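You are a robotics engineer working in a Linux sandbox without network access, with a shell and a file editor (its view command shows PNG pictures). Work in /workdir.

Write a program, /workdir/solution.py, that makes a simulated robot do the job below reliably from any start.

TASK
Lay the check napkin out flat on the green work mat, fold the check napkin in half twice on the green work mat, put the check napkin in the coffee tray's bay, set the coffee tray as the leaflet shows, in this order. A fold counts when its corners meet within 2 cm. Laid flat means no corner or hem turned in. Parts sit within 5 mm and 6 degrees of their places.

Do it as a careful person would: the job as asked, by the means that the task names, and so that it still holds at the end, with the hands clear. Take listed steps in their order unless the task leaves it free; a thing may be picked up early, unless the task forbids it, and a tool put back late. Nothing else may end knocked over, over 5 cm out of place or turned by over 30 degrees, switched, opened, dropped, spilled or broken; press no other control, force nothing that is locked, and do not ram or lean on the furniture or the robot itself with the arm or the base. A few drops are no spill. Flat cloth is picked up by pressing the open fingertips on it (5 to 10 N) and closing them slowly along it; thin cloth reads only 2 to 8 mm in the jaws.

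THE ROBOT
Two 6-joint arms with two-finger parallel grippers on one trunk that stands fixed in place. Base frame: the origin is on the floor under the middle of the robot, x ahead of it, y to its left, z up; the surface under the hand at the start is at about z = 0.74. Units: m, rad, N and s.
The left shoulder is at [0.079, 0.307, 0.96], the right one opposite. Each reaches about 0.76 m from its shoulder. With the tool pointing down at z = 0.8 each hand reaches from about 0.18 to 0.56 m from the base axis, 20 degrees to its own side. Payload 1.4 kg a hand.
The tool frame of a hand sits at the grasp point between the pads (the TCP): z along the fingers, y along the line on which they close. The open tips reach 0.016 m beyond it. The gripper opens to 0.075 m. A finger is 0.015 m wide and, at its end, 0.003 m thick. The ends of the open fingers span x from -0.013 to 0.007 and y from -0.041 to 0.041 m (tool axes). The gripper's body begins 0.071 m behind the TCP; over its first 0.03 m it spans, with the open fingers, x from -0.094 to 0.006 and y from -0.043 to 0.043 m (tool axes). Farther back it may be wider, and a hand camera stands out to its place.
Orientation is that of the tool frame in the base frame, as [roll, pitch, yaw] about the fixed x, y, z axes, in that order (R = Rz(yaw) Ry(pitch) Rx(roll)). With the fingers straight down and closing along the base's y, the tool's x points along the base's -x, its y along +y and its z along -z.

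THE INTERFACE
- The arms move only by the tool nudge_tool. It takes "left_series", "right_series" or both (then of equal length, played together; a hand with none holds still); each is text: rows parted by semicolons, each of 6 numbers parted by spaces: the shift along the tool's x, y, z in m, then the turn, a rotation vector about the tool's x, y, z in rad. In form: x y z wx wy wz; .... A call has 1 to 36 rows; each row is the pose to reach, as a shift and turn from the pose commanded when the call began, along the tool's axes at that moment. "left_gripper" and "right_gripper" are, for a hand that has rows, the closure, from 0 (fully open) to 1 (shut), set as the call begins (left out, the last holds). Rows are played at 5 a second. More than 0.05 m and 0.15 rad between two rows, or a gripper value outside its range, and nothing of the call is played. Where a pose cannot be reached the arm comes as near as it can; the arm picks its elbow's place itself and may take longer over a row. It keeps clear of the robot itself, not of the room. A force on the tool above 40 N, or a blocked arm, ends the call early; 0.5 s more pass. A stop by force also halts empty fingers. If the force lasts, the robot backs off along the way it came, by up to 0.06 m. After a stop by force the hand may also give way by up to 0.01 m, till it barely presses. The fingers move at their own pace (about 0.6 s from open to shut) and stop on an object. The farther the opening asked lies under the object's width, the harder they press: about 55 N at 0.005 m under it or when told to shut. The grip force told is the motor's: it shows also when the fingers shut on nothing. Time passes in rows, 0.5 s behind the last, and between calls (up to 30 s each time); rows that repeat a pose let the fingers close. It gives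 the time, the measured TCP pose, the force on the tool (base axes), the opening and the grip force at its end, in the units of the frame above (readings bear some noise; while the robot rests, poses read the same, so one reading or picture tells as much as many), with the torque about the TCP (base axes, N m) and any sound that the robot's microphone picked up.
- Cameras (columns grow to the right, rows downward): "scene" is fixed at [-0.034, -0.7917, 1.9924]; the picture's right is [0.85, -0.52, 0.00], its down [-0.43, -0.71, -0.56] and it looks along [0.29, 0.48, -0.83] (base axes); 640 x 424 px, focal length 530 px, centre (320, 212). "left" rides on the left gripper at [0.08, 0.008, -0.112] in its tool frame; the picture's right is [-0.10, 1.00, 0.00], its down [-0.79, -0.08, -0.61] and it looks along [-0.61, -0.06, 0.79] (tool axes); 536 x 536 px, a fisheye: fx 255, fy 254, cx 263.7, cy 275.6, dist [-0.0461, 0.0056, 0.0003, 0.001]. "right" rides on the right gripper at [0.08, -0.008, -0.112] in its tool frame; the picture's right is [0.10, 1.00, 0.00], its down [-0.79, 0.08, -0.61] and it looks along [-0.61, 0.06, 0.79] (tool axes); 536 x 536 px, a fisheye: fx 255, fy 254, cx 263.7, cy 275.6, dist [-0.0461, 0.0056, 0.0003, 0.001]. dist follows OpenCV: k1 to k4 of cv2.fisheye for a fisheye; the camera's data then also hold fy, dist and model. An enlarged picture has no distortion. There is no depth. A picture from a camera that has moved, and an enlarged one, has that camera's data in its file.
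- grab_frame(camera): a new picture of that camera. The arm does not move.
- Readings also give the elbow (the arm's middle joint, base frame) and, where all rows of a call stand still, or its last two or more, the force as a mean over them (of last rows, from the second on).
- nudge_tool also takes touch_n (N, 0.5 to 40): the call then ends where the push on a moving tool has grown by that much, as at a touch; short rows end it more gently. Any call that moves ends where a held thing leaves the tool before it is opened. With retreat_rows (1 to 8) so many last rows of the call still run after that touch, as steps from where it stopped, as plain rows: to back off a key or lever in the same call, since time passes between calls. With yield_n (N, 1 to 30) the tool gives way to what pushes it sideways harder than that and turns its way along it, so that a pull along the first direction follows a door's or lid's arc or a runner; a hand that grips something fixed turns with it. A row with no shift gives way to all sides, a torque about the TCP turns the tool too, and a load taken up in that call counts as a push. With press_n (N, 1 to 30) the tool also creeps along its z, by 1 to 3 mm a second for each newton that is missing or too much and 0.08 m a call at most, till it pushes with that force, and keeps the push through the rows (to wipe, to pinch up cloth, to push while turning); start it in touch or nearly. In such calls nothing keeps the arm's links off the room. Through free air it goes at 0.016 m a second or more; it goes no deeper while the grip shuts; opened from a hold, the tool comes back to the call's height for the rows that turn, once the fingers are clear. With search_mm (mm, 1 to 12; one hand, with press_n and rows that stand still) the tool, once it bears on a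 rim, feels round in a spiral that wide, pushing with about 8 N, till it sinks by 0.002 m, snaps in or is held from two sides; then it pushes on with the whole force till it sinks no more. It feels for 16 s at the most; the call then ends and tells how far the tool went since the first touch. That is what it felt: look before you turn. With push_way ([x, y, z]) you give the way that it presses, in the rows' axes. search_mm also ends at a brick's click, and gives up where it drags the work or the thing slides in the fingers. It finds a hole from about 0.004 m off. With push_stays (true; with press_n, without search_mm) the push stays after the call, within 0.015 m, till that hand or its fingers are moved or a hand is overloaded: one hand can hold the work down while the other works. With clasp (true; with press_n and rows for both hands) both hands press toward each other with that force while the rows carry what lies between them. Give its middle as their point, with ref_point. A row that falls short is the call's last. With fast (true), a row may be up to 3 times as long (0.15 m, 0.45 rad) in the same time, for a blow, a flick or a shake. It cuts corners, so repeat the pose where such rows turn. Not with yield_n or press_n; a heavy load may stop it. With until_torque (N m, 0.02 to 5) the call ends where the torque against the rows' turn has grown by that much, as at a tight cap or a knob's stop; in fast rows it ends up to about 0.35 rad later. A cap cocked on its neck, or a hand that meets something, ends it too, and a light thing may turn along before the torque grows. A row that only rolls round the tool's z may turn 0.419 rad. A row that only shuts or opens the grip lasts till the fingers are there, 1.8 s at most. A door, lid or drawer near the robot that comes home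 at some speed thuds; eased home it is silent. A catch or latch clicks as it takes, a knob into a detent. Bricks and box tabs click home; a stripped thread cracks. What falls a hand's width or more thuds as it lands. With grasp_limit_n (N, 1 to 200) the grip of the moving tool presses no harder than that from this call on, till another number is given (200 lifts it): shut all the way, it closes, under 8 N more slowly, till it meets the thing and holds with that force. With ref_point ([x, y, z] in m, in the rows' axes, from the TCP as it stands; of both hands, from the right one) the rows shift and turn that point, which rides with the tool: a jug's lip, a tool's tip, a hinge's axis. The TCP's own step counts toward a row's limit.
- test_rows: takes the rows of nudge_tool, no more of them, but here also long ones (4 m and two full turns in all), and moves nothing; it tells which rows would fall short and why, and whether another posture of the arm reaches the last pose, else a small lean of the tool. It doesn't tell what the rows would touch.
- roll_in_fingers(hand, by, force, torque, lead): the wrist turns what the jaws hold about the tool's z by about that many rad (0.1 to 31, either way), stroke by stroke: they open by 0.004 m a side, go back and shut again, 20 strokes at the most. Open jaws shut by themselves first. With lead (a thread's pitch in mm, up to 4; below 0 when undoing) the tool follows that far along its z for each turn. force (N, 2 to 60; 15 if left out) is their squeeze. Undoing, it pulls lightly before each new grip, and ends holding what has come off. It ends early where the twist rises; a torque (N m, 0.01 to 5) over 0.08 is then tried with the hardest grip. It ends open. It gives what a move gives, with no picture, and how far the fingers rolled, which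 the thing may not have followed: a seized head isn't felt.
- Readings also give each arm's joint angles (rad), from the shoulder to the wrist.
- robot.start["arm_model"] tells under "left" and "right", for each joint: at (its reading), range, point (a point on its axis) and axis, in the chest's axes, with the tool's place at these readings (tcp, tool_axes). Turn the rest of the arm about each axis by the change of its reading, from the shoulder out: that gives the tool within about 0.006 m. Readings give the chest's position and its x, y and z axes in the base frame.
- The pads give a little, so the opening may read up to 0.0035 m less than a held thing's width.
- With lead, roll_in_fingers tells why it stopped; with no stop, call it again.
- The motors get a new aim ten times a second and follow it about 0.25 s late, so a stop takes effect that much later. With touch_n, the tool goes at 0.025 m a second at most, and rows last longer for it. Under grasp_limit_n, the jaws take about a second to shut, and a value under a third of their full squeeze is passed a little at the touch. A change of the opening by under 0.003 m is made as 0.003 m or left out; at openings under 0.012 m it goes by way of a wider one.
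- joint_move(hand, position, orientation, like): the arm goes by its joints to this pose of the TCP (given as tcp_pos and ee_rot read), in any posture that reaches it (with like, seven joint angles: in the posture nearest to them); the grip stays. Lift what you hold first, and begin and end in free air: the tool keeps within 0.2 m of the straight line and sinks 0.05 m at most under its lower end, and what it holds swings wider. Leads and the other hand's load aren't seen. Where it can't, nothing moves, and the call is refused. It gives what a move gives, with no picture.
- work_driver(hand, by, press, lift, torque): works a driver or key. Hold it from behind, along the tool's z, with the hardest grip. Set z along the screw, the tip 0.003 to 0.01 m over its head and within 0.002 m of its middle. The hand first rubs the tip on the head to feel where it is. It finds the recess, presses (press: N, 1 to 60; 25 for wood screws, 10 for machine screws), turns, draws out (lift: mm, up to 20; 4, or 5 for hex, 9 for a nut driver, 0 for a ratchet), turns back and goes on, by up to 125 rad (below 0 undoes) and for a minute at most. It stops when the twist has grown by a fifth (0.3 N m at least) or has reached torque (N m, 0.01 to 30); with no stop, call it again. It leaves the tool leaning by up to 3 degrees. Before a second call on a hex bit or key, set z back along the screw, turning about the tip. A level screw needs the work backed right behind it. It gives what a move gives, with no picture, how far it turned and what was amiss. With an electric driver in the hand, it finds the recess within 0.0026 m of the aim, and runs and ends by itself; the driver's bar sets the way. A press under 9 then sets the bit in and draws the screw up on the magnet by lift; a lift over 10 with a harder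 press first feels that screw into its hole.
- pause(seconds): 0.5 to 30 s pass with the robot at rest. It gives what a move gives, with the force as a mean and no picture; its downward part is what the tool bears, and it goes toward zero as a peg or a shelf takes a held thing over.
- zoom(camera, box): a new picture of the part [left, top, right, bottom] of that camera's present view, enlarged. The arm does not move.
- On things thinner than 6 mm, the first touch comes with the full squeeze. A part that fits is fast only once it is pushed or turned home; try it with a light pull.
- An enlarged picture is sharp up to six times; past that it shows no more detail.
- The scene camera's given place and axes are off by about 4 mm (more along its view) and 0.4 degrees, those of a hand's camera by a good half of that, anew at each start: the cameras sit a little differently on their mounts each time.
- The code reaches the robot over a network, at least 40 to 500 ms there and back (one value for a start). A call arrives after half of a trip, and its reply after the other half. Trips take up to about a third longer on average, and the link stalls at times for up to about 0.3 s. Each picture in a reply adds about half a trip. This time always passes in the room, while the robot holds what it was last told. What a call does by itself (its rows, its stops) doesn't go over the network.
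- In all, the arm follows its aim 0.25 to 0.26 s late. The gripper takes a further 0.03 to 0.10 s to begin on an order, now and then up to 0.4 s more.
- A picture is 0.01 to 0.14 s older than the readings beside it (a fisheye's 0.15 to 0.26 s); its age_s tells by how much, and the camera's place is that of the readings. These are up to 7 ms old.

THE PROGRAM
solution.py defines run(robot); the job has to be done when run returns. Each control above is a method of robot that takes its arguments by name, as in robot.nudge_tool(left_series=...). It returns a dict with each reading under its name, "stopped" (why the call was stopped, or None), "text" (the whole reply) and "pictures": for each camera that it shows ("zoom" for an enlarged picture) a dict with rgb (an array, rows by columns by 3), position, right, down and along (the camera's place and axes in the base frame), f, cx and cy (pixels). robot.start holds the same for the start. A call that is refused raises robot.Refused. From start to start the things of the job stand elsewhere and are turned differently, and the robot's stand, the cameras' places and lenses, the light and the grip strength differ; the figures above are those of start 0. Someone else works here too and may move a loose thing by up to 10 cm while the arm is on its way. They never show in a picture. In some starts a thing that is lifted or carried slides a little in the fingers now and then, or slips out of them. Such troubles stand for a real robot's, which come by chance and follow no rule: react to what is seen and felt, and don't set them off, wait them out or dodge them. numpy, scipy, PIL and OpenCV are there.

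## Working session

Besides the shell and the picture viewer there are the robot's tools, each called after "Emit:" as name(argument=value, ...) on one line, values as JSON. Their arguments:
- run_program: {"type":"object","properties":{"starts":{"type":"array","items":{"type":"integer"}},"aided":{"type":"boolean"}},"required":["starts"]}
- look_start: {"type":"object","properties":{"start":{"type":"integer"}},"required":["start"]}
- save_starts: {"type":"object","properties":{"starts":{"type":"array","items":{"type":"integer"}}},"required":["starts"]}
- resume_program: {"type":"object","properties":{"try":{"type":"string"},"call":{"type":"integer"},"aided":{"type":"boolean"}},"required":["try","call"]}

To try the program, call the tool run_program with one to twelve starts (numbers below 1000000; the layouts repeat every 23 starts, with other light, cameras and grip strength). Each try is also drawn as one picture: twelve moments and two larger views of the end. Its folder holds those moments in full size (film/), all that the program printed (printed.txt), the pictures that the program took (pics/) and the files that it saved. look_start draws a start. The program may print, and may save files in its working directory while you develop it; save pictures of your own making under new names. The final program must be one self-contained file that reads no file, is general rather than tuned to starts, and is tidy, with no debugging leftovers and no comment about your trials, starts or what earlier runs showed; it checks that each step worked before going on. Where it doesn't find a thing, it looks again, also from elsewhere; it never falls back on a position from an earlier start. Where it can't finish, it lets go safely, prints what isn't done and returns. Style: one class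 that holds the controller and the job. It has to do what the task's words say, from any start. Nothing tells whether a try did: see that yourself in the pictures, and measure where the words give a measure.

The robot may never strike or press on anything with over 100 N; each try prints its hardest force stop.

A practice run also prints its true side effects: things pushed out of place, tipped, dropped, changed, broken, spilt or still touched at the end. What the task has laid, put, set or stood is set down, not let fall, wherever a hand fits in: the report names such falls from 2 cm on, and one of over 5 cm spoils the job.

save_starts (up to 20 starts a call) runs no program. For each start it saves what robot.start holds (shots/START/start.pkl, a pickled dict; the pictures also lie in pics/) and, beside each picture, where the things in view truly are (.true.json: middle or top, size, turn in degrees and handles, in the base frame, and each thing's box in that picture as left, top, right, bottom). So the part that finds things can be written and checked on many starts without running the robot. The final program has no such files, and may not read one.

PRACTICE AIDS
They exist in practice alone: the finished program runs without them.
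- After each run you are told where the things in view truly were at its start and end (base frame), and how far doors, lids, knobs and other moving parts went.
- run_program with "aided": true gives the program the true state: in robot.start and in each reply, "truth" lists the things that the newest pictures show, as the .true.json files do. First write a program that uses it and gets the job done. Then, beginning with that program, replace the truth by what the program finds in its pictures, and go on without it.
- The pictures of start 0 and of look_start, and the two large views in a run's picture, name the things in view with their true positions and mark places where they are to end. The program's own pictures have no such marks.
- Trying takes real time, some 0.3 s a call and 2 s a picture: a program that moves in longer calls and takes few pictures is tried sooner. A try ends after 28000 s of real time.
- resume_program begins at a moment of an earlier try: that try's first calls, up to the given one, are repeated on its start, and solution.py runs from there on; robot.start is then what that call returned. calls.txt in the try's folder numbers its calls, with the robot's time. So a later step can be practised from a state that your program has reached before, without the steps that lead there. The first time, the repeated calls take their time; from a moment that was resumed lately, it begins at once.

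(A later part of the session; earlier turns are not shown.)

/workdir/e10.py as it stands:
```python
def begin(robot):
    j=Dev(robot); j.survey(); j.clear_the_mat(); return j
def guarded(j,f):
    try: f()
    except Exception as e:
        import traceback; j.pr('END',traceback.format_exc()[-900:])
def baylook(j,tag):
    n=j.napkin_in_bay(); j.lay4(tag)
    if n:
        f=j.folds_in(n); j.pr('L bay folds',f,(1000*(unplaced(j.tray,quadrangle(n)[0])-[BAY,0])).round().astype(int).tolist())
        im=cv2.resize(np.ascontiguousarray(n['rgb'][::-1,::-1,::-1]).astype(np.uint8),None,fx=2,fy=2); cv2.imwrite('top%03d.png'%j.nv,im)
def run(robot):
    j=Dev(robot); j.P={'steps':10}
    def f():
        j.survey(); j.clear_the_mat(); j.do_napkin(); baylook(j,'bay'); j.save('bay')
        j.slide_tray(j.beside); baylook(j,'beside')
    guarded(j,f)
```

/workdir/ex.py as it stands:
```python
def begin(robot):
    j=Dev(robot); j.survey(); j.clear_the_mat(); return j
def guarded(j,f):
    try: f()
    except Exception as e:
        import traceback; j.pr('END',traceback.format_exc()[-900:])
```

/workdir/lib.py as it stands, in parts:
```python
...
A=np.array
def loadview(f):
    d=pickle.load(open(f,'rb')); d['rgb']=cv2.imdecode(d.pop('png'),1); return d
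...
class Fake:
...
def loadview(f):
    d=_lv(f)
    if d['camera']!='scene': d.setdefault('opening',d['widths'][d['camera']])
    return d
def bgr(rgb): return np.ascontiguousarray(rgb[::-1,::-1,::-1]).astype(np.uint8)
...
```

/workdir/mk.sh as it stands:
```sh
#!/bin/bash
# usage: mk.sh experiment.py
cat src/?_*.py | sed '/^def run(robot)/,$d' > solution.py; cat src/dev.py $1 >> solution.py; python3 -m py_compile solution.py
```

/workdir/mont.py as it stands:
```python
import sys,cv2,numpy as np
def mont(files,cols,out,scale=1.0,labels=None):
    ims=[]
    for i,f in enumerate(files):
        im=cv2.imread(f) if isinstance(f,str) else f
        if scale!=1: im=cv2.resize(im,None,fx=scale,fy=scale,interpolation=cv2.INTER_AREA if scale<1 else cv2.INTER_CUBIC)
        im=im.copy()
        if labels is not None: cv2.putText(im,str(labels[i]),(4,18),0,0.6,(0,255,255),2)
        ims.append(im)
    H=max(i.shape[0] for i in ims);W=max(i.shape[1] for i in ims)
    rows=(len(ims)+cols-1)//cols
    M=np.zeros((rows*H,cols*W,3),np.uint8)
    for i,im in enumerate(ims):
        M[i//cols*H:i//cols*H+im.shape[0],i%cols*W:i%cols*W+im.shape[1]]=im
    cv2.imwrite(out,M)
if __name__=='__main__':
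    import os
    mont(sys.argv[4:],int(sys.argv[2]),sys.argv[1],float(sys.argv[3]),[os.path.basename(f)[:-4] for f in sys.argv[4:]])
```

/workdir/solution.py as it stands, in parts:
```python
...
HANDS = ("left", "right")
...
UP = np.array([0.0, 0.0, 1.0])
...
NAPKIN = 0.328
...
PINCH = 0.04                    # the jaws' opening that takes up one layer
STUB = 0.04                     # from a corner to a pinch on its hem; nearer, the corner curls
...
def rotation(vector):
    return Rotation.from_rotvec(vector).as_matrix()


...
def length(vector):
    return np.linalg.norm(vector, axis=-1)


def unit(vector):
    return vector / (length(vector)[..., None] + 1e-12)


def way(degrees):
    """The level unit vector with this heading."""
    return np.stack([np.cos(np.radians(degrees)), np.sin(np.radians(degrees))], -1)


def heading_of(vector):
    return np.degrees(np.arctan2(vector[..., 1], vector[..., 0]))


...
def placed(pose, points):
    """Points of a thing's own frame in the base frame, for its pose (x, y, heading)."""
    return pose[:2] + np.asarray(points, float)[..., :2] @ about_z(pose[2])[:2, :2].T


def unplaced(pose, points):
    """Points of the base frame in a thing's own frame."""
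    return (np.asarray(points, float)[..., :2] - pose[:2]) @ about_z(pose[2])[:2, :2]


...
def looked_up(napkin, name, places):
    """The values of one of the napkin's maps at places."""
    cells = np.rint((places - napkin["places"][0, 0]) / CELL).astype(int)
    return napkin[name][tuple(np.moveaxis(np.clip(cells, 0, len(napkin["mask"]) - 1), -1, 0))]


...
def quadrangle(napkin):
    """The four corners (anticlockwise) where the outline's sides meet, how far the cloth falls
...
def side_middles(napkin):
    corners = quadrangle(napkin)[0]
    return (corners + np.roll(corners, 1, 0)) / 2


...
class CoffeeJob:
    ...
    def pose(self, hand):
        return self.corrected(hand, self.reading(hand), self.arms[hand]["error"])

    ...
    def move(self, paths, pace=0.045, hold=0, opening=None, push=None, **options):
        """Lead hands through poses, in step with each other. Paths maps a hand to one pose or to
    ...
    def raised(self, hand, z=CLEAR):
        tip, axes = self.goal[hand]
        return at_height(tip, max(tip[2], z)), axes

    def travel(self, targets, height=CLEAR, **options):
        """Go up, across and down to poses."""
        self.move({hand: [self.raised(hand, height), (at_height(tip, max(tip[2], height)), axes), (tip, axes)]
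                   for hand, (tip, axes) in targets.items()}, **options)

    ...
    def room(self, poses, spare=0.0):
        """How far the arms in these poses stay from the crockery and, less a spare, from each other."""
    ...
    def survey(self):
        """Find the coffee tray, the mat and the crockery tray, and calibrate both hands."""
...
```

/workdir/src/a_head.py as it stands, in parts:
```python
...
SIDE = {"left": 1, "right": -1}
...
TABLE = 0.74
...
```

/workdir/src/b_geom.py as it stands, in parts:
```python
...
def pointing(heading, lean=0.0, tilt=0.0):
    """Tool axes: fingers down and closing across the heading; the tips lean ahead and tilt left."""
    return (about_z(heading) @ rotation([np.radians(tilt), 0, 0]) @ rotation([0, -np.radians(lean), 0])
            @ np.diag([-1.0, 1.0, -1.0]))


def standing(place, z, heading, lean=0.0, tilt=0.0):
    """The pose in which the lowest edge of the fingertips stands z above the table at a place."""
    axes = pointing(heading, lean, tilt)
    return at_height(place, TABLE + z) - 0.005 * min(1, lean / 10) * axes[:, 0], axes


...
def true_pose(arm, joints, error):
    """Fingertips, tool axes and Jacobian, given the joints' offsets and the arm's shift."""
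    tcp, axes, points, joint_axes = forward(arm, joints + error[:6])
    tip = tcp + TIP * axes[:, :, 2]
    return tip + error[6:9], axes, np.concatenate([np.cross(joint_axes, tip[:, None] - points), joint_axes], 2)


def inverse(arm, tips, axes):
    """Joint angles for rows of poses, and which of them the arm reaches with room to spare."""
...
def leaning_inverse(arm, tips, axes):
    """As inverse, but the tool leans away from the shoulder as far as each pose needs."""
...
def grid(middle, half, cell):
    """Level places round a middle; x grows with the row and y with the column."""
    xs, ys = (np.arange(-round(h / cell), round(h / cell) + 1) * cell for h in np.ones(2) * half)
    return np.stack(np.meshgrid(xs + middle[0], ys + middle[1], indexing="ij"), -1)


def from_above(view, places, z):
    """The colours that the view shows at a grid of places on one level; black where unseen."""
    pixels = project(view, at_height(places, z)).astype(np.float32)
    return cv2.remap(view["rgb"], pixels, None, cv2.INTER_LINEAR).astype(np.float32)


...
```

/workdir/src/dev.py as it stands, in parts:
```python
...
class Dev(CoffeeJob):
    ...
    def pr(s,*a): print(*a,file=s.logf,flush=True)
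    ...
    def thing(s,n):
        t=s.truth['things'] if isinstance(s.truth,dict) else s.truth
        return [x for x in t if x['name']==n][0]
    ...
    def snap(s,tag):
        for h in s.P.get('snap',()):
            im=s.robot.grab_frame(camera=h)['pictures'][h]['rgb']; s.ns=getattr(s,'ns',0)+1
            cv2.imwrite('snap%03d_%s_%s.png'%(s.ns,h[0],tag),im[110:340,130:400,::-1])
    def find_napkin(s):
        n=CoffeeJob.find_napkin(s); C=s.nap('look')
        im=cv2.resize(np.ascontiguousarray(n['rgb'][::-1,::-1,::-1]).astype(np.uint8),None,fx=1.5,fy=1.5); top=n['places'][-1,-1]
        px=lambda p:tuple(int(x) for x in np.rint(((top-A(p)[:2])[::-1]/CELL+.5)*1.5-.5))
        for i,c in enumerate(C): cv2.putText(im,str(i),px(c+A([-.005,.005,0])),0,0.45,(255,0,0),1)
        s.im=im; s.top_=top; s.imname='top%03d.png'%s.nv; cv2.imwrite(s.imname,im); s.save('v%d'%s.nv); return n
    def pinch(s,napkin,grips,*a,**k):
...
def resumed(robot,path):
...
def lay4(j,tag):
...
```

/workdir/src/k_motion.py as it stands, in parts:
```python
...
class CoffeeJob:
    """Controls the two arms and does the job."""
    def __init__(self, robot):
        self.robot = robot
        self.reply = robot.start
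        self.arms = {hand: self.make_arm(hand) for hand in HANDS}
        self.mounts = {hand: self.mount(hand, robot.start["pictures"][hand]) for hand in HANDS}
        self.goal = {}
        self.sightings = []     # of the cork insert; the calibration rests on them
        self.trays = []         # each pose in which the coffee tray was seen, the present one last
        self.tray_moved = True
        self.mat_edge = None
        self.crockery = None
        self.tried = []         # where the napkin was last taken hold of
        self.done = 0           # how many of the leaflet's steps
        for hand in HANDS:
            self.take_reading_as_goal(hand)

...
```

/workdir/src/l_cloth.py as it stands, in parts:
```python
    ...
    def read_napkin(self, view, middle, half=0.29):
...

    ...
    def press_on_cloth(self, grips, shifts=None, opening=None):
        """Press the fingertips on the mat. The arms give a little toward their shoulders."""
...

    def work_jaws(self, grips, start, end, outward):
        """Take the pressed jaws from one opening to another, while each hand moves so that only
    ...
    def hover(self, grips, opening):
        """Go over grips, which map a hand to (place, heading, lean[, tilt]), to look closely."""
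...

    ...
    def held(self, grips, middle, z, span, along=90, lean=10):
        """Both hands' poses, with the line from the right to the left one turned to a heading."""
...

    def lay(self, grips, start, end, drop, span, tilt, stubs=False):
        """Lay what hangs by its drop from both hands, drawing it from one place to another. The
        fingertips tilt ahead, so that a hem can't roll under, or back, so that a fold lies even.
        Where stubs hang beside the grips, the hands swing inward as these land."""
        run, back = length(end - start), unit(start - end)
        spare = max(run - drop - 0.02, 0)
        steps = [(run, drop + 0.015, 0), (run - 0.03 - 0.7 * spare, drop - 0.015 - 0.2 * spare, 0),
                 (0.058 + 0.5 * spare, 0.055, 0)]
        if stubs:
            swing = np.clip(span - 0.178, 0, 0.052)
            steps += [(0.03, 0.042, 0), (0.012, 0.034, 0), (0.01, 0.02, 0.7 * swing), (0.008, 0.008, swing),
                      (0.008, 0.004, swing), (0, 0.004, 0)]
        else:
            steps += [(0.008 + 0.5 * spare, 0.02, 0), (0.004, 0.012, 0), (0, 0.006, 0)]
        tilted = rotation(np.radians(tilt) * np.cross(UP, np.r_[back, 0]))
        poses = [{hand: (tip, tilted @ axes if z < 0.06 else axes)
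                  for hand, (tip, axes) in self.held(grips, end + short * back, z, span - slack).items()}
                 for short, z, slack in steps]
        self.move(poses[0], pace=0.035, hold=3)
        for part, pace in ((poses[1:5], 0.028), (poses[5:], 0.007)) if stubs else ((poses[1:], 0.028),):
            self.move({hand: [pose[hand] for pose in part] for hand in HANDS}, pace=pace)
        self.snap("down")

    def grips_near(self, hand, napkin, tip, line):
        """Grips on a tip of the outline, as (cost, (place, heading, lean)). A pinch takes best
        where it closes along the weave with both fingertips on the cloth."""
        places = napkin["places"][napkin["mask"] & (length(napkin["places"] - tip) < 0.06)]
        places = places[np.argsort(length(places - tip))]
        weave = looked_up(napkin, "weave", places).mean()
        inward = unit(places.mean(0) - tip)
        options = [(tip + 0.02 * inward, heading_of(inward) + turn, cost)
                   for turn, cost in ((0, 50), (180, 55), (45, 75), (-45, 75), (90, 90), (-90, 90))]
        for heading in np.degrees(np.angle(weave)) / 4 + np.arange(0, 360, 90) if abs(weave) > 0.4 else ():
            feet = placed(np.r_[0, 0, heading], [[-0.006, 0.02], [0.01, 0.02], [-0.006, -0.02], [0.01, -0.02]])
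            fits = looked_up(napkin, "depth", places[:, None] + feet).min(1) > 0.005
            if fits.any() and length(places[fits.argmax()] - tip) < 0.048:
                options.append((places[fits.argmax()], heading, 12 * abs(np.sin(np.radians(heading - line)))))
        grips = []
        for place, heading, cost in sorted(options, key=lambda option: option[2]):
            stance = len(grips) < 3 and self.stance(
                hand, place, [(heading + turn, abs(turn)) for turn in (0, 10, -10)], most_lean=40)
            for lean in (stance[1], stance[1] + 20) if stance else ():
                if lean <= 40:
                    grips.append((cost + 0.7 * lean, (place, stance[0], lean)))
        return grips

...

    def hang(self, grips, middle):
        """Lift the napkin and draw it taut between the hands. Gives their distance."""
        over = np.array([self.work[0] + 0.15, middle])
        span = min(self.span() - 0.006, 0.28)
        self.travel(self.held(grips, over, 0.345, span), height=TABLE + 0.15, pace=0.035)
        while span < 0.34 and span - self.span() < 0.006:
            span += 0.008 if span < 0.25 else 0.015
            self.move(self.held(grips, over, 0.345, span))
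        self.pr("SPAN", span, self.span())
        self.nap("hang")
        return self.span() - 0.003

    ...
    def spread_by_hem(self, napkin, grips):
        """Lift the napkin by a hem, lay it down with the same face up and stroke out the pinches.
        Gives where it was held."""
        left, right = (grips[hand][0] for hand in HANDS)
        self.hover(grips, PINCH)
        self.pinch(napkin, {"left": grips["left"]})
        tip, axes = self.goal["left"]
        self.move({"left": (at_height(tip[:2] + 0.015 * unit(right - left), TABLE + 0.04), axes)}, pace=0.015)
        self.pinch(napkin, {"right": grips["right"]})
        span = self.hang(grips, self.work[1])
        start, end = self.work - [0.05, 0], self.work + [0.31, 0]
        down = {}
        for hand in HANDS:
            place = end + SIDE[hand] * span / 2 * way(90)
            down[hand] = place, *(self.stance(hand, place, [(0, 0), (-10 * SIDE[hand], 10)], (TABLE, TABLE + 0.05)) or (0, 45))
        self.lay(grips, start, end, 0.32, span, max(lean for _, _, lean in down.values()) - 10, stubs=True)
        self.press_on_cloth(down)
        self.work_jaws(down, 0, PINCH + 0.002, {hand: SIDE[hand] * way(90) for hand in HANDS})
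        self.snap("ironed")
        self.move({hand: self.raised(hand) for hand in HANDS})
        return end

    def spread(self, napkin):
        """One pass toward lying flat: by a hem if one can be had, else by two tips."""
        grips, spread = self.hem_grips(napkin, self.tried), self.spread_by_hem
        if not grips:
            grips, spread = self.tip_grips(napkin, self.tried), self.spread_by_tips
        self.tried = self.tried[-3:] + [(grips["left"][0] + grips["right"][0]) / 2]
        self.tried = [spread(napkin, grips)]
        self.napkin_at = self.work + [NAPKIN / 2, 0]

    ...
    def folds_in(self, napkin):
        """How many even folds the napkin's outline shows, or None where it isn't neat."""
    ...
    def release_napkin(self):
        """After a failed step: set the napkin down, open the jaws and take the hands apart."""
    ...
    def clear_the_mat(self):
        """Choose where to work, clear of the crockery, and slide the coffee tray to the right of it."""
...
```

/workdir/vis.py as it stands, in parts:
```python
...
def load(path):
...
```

```bash
cd /workdir
cat lib.py | head -40; python3 - <<'E'
import json,glob
for s in range(23):
    f=glob.glob(f'shots/{s}/pics/*scene*.true.json')+glob.glob(f'shots/{s}/*scene*.true.json')
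    if not f: continue
    t=json.load(open(f[0])); t=t['things'] if isinstance(t,dict) else t
    if s==0: print([x['name'] for x in t]); print([x for x in t if 'leaf' in x['name'] or 'mat' in x['name']])
    g=lambda n:[x for x in t if n in x['name']]
    print(s,[(x['name'][:8],[round(v,2) for v in x.get('centre',x.get('top',[0,0,0]))[:2]],round(x.get('yaw',0))) for n in('leaflet','mat','crockery','coffee tray','napkin') for x in g(n)[:1]])
E
```

```text
import glob,pickle,json
src=''.join(open(f).read() for f in sorted(glob.glob('/workdir/src/?_*.py')))
exec(src)
np.set_printoptions(precision=4,suppress=True,linewidth=170)
from mont import mont
A=np.array
def loadview(f):
    d=pickle.load(open(f,'rb')); d['rgb']=cv2.imdecode(d.pop('png'),1); return d
def things(st): return json.load(open(f'/workdir/shots/{st%23}/pics/000_scene.true.json'))['things']
def thing(t,n):
    t=t['things'] if isinstance(t,dict) else t
    r=[x for x in t if x['name']==n]; return r[0] if r else None
class Fake:
    def __init__(s,st): s.start=pickle.load(open(f'/workdir/shots/{st}/start.pkl','rb'))
    def grab_frame(s,camera): return s.start
_lv=loadview
def loadview(f):
    d=_lv(f)
    if d['camera']!='scene': d.setdefault('opening',d['widths'][d['camera']])
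    return d
def bgr(rgb): return np.ascontiguousarray(rgb[::-1,::-1,::-1]).astype(np.uint8)
def limits(v):
    out=[]
    for n,h in(('coffee tray',TRAY_HALF),('crockery tray',CROCKERY_HALF)):
        t=thing(v['truth'],n) if v.get('truth') else None
        if t: out.append((A([*t['centre'][:2],t['yaw']+90]),h+0.008))
    return out
def draw(n,k=1.5):
    rgb=n['rgb'].copy(); rgb[~n['free']]*=0.5; im=cv2.resize(bgr(rgb),None,fx=k,fy=k); top=n['places'][-1,-1]
    px=lambda p:tuple(int(x) for x in np.rint(((top-A(p)[:2])[::-1]/CELL+.5)*k-.5))
    return im,px
['check napkin', "coffee tray's bay", 'coffee tray', 'blue coffee beaker', 'blue coffee beaker', 'cream pourer', 'small tumbler', 'small tumbler', 'yellow sugar pot', 'sugar pot lid', 'crockery tray']
[]
0 [('crockery', [0.47, 0.27], -94), ('coffee t', [0.48, -0.37], -75), ('check na', [0.48, -0.07], 0)]
1 [('green wo', [0.52, 0.05], 0), ('crockery', [0.49, 0.37], -97), ('coffee t', [0.42, -0.3], -101), ('check na', [0.48, 0.04], 0)]
2 [('green wo', [0.52, -0.05], 0), ('crockery', [0.5, 0.26], -85), ('coffee t', [0.44, -0.34], -85), ('check na', [0.48, -0.07], 0)]
3 [('green wo', [0.47, 0.05], 0), ('crockery', [0.42, 0.39], -78), ('coffee t', [0.35, -0.14], -94), ('check na', [0.42, 0.04], 0)]
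4 [('green wo', [0.52, 0.05], 0), ('crockery', [0.5, 0.42], -93), ('coffee t', [0.46, -0.21], -92), ('check na', [0.48, 0.04], 0)]
5 [('crockery', [0.41, 0.48], -94), ('coffee t', [0.42, -0.13], -80), ('check na', [0.43, 0.14], 0)]
6 [('green wo', [0.52, -0.05], 0), ('crockery', [0.5, 0.24], -82), ('coffee t', [0.48, -0.37], -104), ('check na', [0.48, -0.07], 0)]
7 [('crockery', [0.44, 0.42], -92), ('coffee t', [0.46, -0.06], -88), ('check na', [0.43, 0.14], 0)]
8 [('crockery', [0.46, 0.39], -82), ('coffee t', [0.52, -0.19], -86), ('check na', [0.48, 0.09], 0)]
9 [('crockery', [0.48, 0.38], -99), ('coffee t', [0.45, -0.17], -106), ('check na', [0.48, 0.04], 0)]
10 [('green wo', [0.57, 0.1], 0), ('crockery', [0.54, 0.42], -95), ('coffee t', [0.46, -0.28], -84), ('check na', [0.53, 0.09], 0)]
11 [('crockery', [0.46, 0.51], -85), ('coffee t', [0.45, -0.22], -86), ('check na', [0.48, 0.14], 0)]
12 [('green wo', [0.42, 0.05], 0), ('crockery', [0.39, 0.38], -89), ('coffee t', [0.32, -0.2], -89), ('check na', [0.38, 0.04], 0)]
13 [('crockery', [0.47, 0.4], -77), ('coffee t', [0.5, -0.2], -75), ('check na', [0.48, 0.09], 0)]
14 [('crockery', [0.52, 0.41], -92), ('coffee t', [0.51, -0.26], -87), ('check na', [0.53, 0.04], 0)]
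15 [('green wo', [0.52, 0.05], 0), ('crockery', [0.47, 0.4], -90), ('coffee t', [0.53, -0.16], -91), ('check na', [0.48, 0.04], 0)]
16 [('crockery', [0.49, 0.45], -98), ('coffee t', [0.46, -0.14], -91), ('check na', [0.48, 0.09], 0)]
17 [('green wo', [0.52, 0.0], 0), ('crockery', [0.45, 0.28], -86), ('coffee t', [0.52, -0.21], -89), ('check na', [0.47, -0.01], 0)]
18 [('crockery', [0.51, 0.35], -88), ('coffee t', [0.48, -0.32], -90), ('check na', [0.53, -0.01], 0)]
19 [('crockery', [0.47, 0.38], -86), ('coffee t', [0.45, -0.32], -87), ('check na', [0.48, 0.04], 0)]
20 [('crockery', [0.46, 0.3], -87), ('coffee t', [0.44, -0.33], -88), ('check na', [0.48, -0.01], 0)]
21 [('crockery', [0.48, 0.47], -87), ('coffee t', [0.41, -0.1], -91), ('check na', [0.48, 0.08], 0)]
22 [('crockery', [0.48, 0.39], -87), ('coffee t', [0.44, -0.27], -101), ('check na', [0.48, 0.04], 0)]
```

```bash
cd /workdir && python3 - <<'E'
import cv2,numpy as np
ims=[cv2.imread(f'shots/{s}/pics/000_scene.png') for s in (12,3,17,6,10,5)]
cv2.imwrite('v/a.png',np.vstack([np.hstack(ims[:3]),np.hstack(ims[3:])]))
E
cat > t60.py <<'E'
from lib import *
j=CoffeeJob(Fake(0))
arm=j.arms['left']
for hd in (-90,-80,-70):
  for lean in (0,10,20,30,40):
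    ok=[x for x in np.arange(.25,.72,.005) if inverse(arm,*standing(A([x,.15]),0.002,hd,lean))[1][0]]
    print(hd,lean,round(min(ok),3),round(max(ok),3))
for x in (.6,.65,.7,.73):
    for y in (.15,.05):
        q,r=leaning_inverse(arm,A([[x,y,TABLE+.3]]),pointing(-90,10)[None]); print(x,y,r,true_pose(arm,q,arm['error'])[1][0][:,2],q)
E
python3 t60.py
```

```text
-90 0 0.25 0.55
-90 10 0.25 0.565
-90 20 0.25 0.58
-90 30 0.25 0.585
-90 40 0.25 0.595
-80 0 0.25 0.545
-80 10 0.25 0.565
-80 20 0.25 0.585
-80 30 0.25 0.6
-80 40 0.25 0.615
-70 0 0.25 0.54
-70 10 0.25 0.565
-70 20 0.25 0.59
-70 30 0.25 0.615
-70 40 0.25 0.64
0.6 0.15 [ True] [ 0.4684 -0.3039 -0.8296] [[ 0.2952  0.7896  0.526   1.252   1.4158 -1.2752]]
0.6 0.05 [ True] [ 0.5126 -0.4111 -0.7538] [[ 0.4556  0.8362  0.507   1.0936  1.4267 -1.1144]]
0.65 0.15 [ True] [ 0.5914 -0.3241 -0.7384] [[ 0.2722  0.8254  0.5627  1.0267  1.417  -1.3005]]
0.65 0.05 [ True] [ 0.6228 -0.4377 -0.6484] [[ 0.4221  0.868   0.5635  0.8539  1.4262 -1.1503]]
0.7 0.15 [ True] [ 0.6997 -0.3378 -0.6295] [[ 0.2524  0.9074  0.531   0.8229  1.4179 -1.3228]]
0.7 0.05 [ True] [ 0.7178 -0.4542 -0.5277] [[ 0.3929  0.9676  0.5074  0.6585  1.4255 -1.182 ]]
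0.73 0.15 [ True] [ 0.7622 -0.3444 -0.5481] [[ 0.2418  0.9619  0.5174  0.6794  1.4183 -1.3351]]
0.73 0.05 [ True] [ 0.791 -0.469 -0.393] [[ 0.3773  0.9434  0.6961  0.3398  1.4257 -1.2004]]
```

View /workdir/v/a.png

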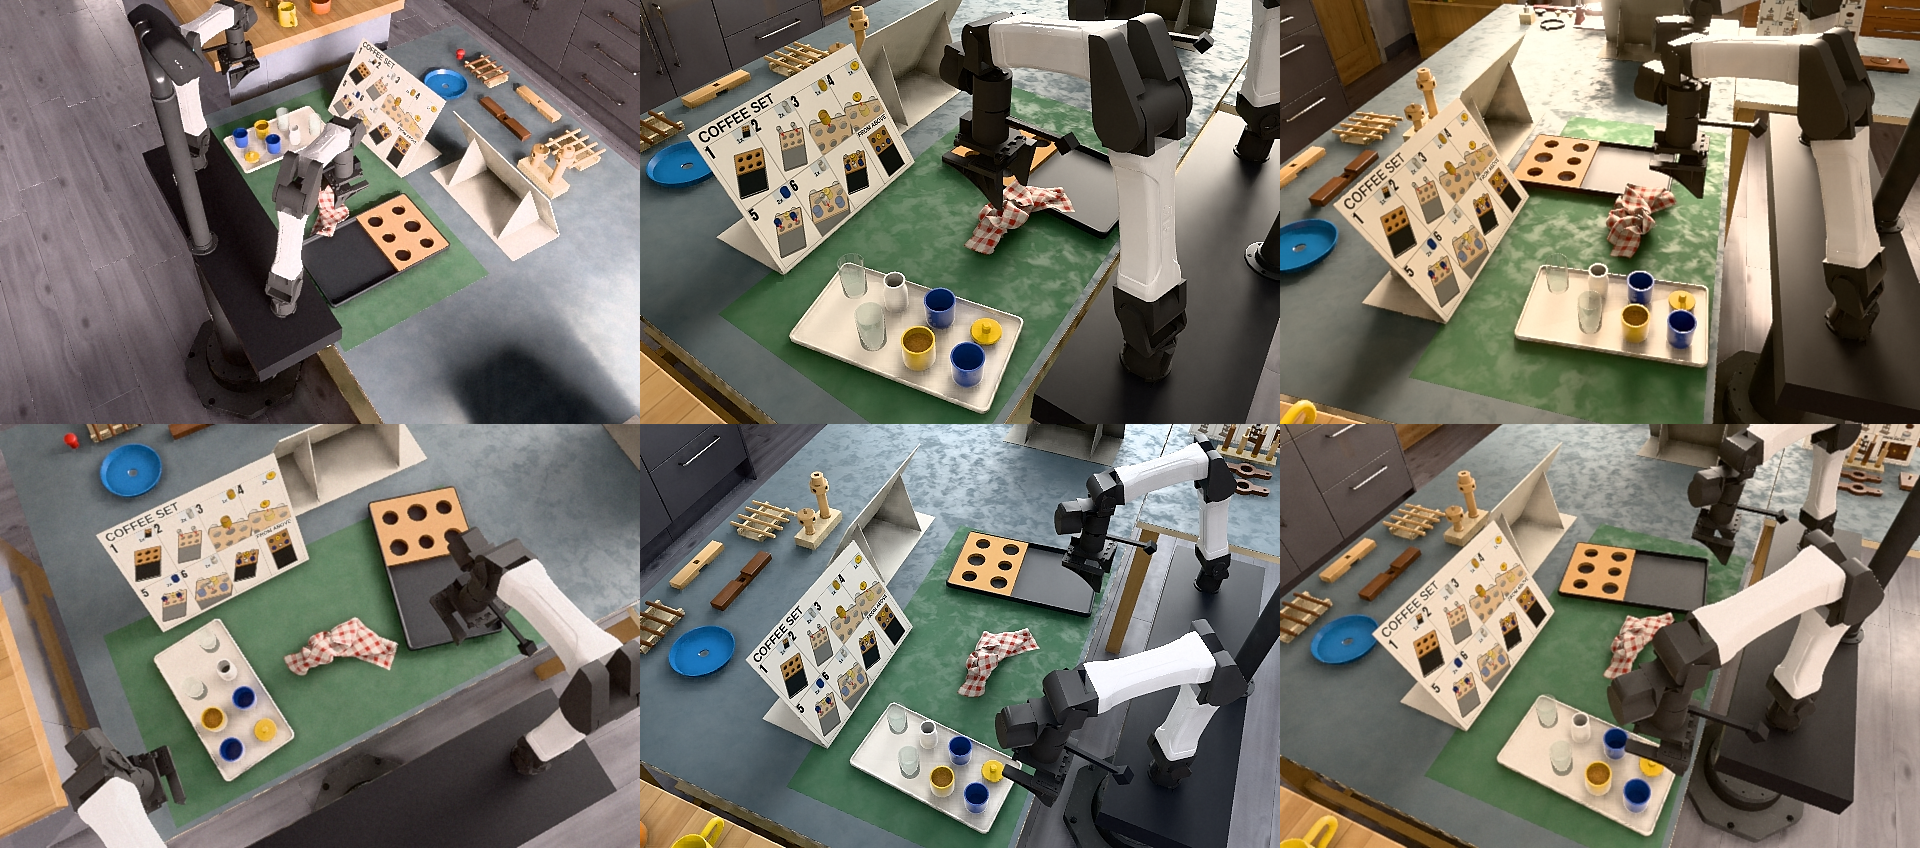

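```bash
cd /workdir && cat > t61.py <<'E'
from lib import *
out=[]
for s in (12,3,5,7,6,10):
    p=Fake(s).start['pictures']['scene']; v={**p,'camera':'scene','axes':A([p[a] for a in('right','down','along')])}
    g=grid((0.5,0.05),0.45,0.002); im=bgr(from_above(v,g,TABLE))
    for x in (.3,.4,.5,.6,.7,.8):
        r=int((.95-x)/.002); cv2.line(im,(0,r),(450,r),(0,255,255),1); cv2.putText(im,str(x),(2,r-2),0,.4,(0,255,255),1)
    cv2.line(im,(250,0),(250,450),(0,255,255),1)
    out.append(im[40:400])
cv2.imwrite('v/a.png',np.vstack([np.hstack(out[:3]),np.hstack(out[3:])]))
E
python3 t61.py
```

```text
(no output)
```

View /workdir/v/a.png

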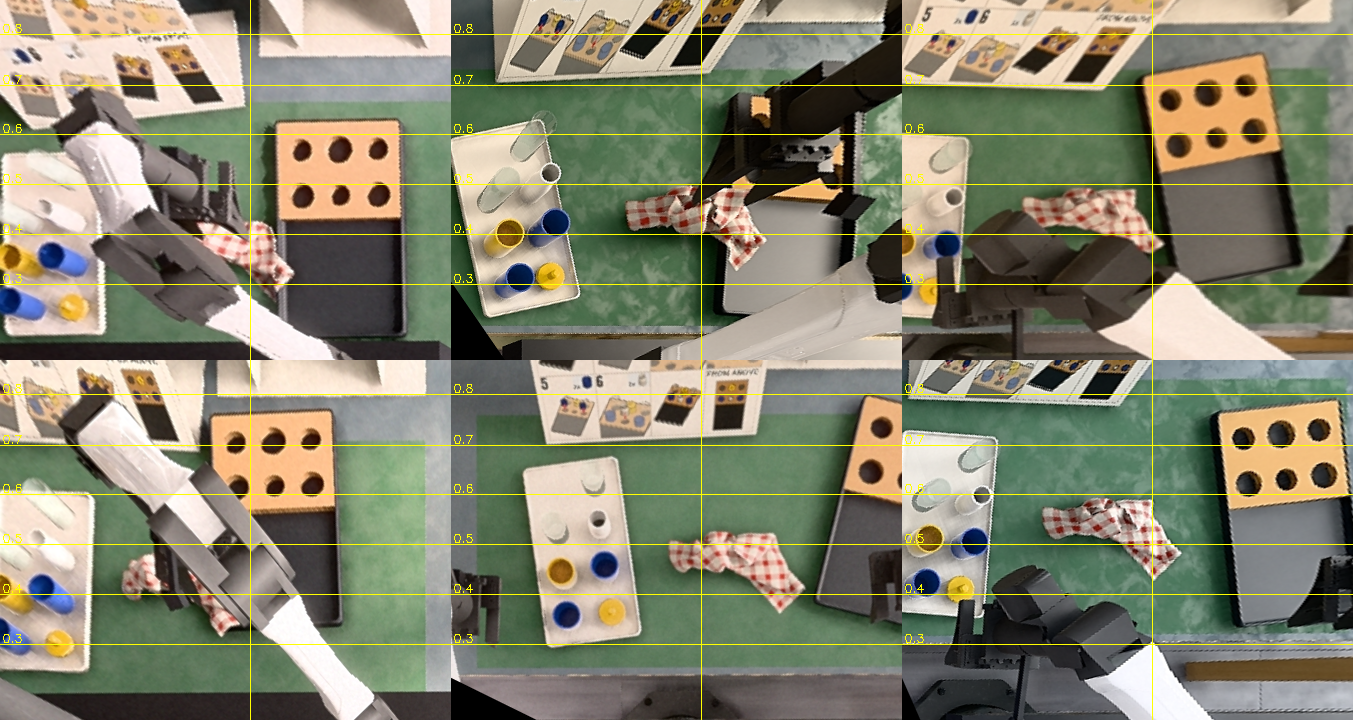

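```bash
cd /workdir && cp -r src src_bak8 && python3 - <<'E'
p='src/l_cloth.py'; s=open(p).read()
old=s[s.index("    def lay(self, grips"):s.index("    def grips_near(")]
new='''    def lay(self, grips, start, end, drop, span, tilt, swing=None):
        """Lay what hangs by its drop from both hands, drawing it from one place to another. The
        fingertips tilt ahead, so that a hem can't roll under, or back, so that a fold lies even.
        Where stubs hang beside the grips, the hands swing (back, inward) as these land."""
        run, back = length(end - start), unit(start - end)
        spare = max(run - drop - 0.02, 0)
        steps = [(run, drop + 0.015, 0), (run - 0.03 - 0.7 * spare, drop - 0.015 - 0.2 * spare, 0),
                 (0.058 + 0.5 * spare, 0.055, 0)]
        if swing:
            rear, slack = swing[0], np.clip(span - 0.178, 0, 2 * swing[1])
            steps += [(0.03, 0.042, 0), (0.008 - 0.3 * rear, 0.034, 0), (0.008 + 0.35 * rear, 0.02, 0.7 * slack),
                      (0.008 + 0.7 * rear, 0.008, slack), (0.008 + 0.7 * rear, 0.004, slack), (0, 0.004, 0)]
        else:
            steps += [(0.008 + 0.5 * spare, 0.02, 0), (0.004, 0.012, 0), (0, 0.006, 0)]
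        tilted = rotation(np.radians(tilt) * np.cross(UP, np.r_[back, 0]))
        poses = [{hand: (tip, tilted @ axes if z < 0.06 else axes)
                  for hand, (tip, axes) in self.held(grips, end + short * back, z, span - slack).items()}
                 for short, z, slack in steps]
        self.move(poses[0], pace=0.035, hold=3)
        self.snap("high")
        for part, pace in ((poses[1:5], 0.028), (poses[5:], 0.009)) if swing else ((poses[1:], 0.028),):
            self.move({hand: [pose[hand] for pose in part] for hand in HANDS}, pace=pace)
            self.snap("down")

'''
s=s.replace(old,new)
s=s.replace("for _, _, lean in down.values()) - 10, stubs=True)","for _, _, lean in down.values()) - 10,\n                 swing=(self.P.get('rear', 0.02), 0.026))")
s=s.replace('''    def hang(self, grips, middle):
        """Lift the napkin and draw it taut between the hands. Gives their distance."""
        over = np.array([self.work[0] + 0.15, middle])
        span = min(self.span() - 0.006, 0.28)
''','''    def hang(self, grips, middle):
        """Lift the napkin and draw it taut between the hands. Gives their distance."""
        over = np.array([self.work[0] + 0.15, middle])
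        span = min(self.span() - 0.006, 0.29)
''')
s=s.replace('''    def spread(self, napkin):''','''    def spread_by_ridge(self, napkin):
        """Pinch up both sides of the napkin along its near hem, lift it and draw it out toward
        the robot. That sweeps out the far hem and leaves the sides straight."""
        corners = quadrangle(napkin)[0]
        near = side_middles(napkin)[:, 0].argmin()
        line, flap = heading_of(corners[near - 1] - corners[near]), self.P.get("flap", STUB)
        places = unplaced(np.r_[corners[near], line], napkin["outline"])
        across = places[np.abs(places[:, 1] + flap) < 0.012, 0]
        ends = placed(np.r_[corners[near], line], [[across.max() - 0.012, -flap], [across.min() + 0.012, -flap]])
        grips = {hand: (end, line + 90 + 90 * SIDE[hand], 10) for hand, end in zip(HANDS, ends)}
        self.hover(grips, PINCH)
        self.pinch(napkin, grips)
        span = self.hang(grips, self.work[1])
        end = self.work + [flap + 0.015, 0]
        self.lay(grips, end + [0.355 - flap, 0], end, 0.315 - flap, span, 30, swing=(self.P.get("back", 0.035), 0))
        down = {hand: (end + SIDE[hand] * span / 2 * way(90), -90 * SIDE[hand], 10) for hand in HANDS}
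        self.press_on_cloth(down)
        self.snap("level")
        self.work_jaws(down, 0, self.P.get("stroke", PINCH + 0.002), dict.fromkeys(HANDS, way(180)))
        self.snap("ironed")
        self.move({hand: self.raised(hand) for hand in HANDS})
        self.napkin_at = self.work + [NAPKIN / 2, 0]

    def turn_napkin(self, napkin, angle):
        """Turn the napkin where it lies, under two fingertips, and bring it to the work place."""
        def fingertips(middle, radius, turned, z):
            return {hand: standing(middle + SIDE[hand] * radius * way(90 + turned), z, turned - 20 * SIDE[hand])
                    for hand in HANDS}

        start, end = napkin["middle"], self.work + [NAPKIN / 2, 0]
        halfway = np.array([min(end[0], self.mat_edge + 0.23), end[1]])
        radii = np.arange(0.09, 0.161, 0.005)
        depths = [looked_up(napkin, "depth", start + side * radii[:, None] * way(90 - angle / 2)) for side in (-1, 1)]
        radius = radii[np.minimum(*depths) > 0.03].max(initial=0.09)
        self.travel(fingertips(start, radius, -angle / 2, 0.025), opening=dict.fromkeys(HANDS, 0))
        self.move(fingertips(start, radius, -angle / 2, -0.008), pace=0.012, hold=1)
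        self.snap("turn")
        path = [fingertips((1 - share) * start + share * end + np.sin(np.pi * share) * (halfway - (start + end) / 2),
                           radius - 0.002, (share - 0.5) * angle, -0.008) for share in np.linspace(0.125, 1, 8)]
        self.move({hand: [poses[hand] for poses in path] for hand in HANDS}, pace=0.018, hold=1)
        self.snap("turned")
        self.move({hand: self.raised(hand) for hand in HANDS})
        self.napkin_at = end

    def spread(self, napkin):''')
open(p,'w').write(s)
E
cat >> src/dev.py <<'E'
def layout(j):
    import json
    c=A(j.thing('crockery tray')['centre'][:2])
    def at(s):
        t=json.load(open(f'/workdir/shots/{s}/pics/000_scene.true.json'))['things']
        return A([x for x in t if x['name']=='crockery tray'][0]['centre'][:2])
    return min(range(23),key=lambda s:length(at(s)-c))
E
cat > e.py <<'E'
def step(j,f,*a):
    n=j.find_napkin(); j.lay4('folds %s then %s %s'%(j.folds_in(n),f.__name__[-6:],a))
    try: f(n,*a)
    except Trouble as t: j.pr('FAILED',t); j.release_napkin()
def run(robot):
    j=Dev(robot); j.P={}
    def f():
        j.survey(); k=layout(j); j.clear_the_mat()
        j.P={8:{},9:{'stroke':.064},10:{'back':.02},12:{'flap':.06},16:{'stroke':.064}}[k]; j.pr('L',k,j.P)
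        step(j,j.spread); step(j,j.spread)
        j.P['snap']=['left']
        step(j,j.turn_napkin,-90); step(j,j.spread_by_ridge)
        j.P['snap']=[]
        step(j,j.turn_napkin,-90); step(j,j.spread_by_ridge)
        n=j.find_napkin(); j.lay4('folds %s'%j.folds_in(n))
    guarded(j,f)
E
cat ex.py e.py > e10.py; ./mk.sh e10.py; cat > t62.py <<'E'
# dry run of cloth primitives on a kinematic stand-in
import sys,pickle
src=open('solution.py').read(); exec(src)
from lib import loadview
class R:
    Refused=KeyError
    def __init__(s): s.start=pickle.load(open('shots/0/start.pkl','rb'))
def dry(path):
    j=resumed(R(),path); j.logf=sys.stdout; j.P={}
    j.play=lambda series,opening=None,**o: [j.arms[h].update(sent=q[-1]) for h,q in series.items()] and print('play',{h:len(q) for h,q in series.items()},{h:j.goal[h][0].round(3).tolist() for h in series},'room %.3f'%j.room(j.goal))
    j.pose=lambda h:j.goal[h]; j.refined=lambda h,n,p:p; j.holds_cloth=lambda h:True; j.settle=lambda *a,**k:0; j.width=lambda h:0.002
    j.span=lambda:min(0.3,length(j.goal['left'][0]-j.goal['right'][0]))
    return j
if __name__=='__main__':
    j=dry('runs/097_start32/state_v15.pkl'); v=loadview('runs/097_start32/view015.pkl'); n=j.read_napkin(v,j.napkin_at)
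    j.turn_napkin(n,-90); print(); j.spread_by_ridge(n)
E
python3 t62.py 2>&1 | cut -c1-170
```

```text
play {'left': 11, 'right': 11} {'left': [0.351, 0.115, 0.765], 'right': [0.577, -0.112, 0.765]} room 0.125
play {'left': 4, 'right': 4} {'left': [0.351, 0.115, 0.732], 'right': [0.577, -0.112, 0.732]} room 0.117
play {'left': 17, 'right': 17} {'left': [0.578, 0.112, 0.732], 'right': [0.355, -0.112, 0.732]} room 0.084
play {'left': 3, 'right': 3} {'left': [0.578, 0.112, 0.855], 'right': [0.355, -0.112, 0.855]} room 0.129

play {'left': 19, 'right': 19} {'left': [0.341, 0.16, 0.826], 'right': [0.337, -0.134, 0.826]} room 0.107
play {'left': 3, 'right': 3} {'left': [0.341, 0.16, 0.763], 'right': [0.337, -0.134, 0.763]} room 0.059
play {'left': 4, 'right': 4} {'left': [0.343, 0.16, 0.743], 'right': [0.339, -0.133, 0.743]} room 0.049
play {'left': 1, 'right': 1} {'left': [0.343, 0.16, 0.743], 'right': [0.339, -0.133, 0.743]} room 0.049
play {'left': 1, 'right': 1} {'left': [0.343, 0.16, 0.743], 'right': [0.339, -0.133, 0.743]} room 0.049
play {'left': 1, 'right': 1} {'left': [0.343, 0.16, 0.752], 'right': [0.339, -0.133, 0.752]} room 0.054
W [0.002, 0.002]
play {'left': 12, 'right': 12} {'left': [0.452, 0.143, 1.085], 'right': [0.452, -0.143, 1.085]} room 0.142
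play {'left': 1, 'right': 1} {'left': [0.452, 0.151, 1.085], 'right': [0.452, -0.151, 1.085]} room 0.156
play {'left': 1, 'right': 1} {'left': [0.452, 0.158, 1.085], 'right': [0.452, -0.158, 1.085]} room 0.170
SPAN 0.3163875684449357 0.3
NAP hang [[0.308, 0.172, 0.741], [0.618, 0.164, 0.741], [0.624, -0.17, 0.741], [0.299, -0.152, 0.741]] 0.91 0.767
play {'left': 10, 'right': 10} {'left': [0.672, 0.148, 1.03], 'right': [0.672, -0.148, 1.03]} room 0.160
play {'left': 17, 'right': 17} {'left': [0.355, 0.148, 0.774], 'right': [0.355, -0.148, 0.774]} room 0.058
play {'left': 10, 'right': 10} {'left': [0.358, 0.148, 0.744], 'right': [0.358, -0.148, 0.744]} room 0.045
play {'left': 7, 'right': 7} {'left': [0.359, 0.143, 0.743], 'right': [0.359, -0.143, 0.743]} room 0.062
play {'left': 1, 'right': 1} {'left': [0.354, 0.143, 0.743], 'right': [0.354, -0.143, 0.743]} room 0.063
play {'left': 1, 'right': 1} {'left': [0.349, 0.143, 0.743], 'right': [0.349, -0.143, 0.743]} room 0.064
play {'left': 1, 'right': 1} {'left': [0.344, 0.143, 0.743], 'right': [0.344, -0.143, 0.743]} room 0.065
play {'left': 1, 'right': 1} {'left': [0.338, 0.143, 0.743], 'right': [0.338, -0.143, 0.743]} room 0.066
play {'left': 3, 'right': 3} {'left': [0.338, 0.143, 0.855], 'right': [0.338, -0.143, 0.855]} room 0.117
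```

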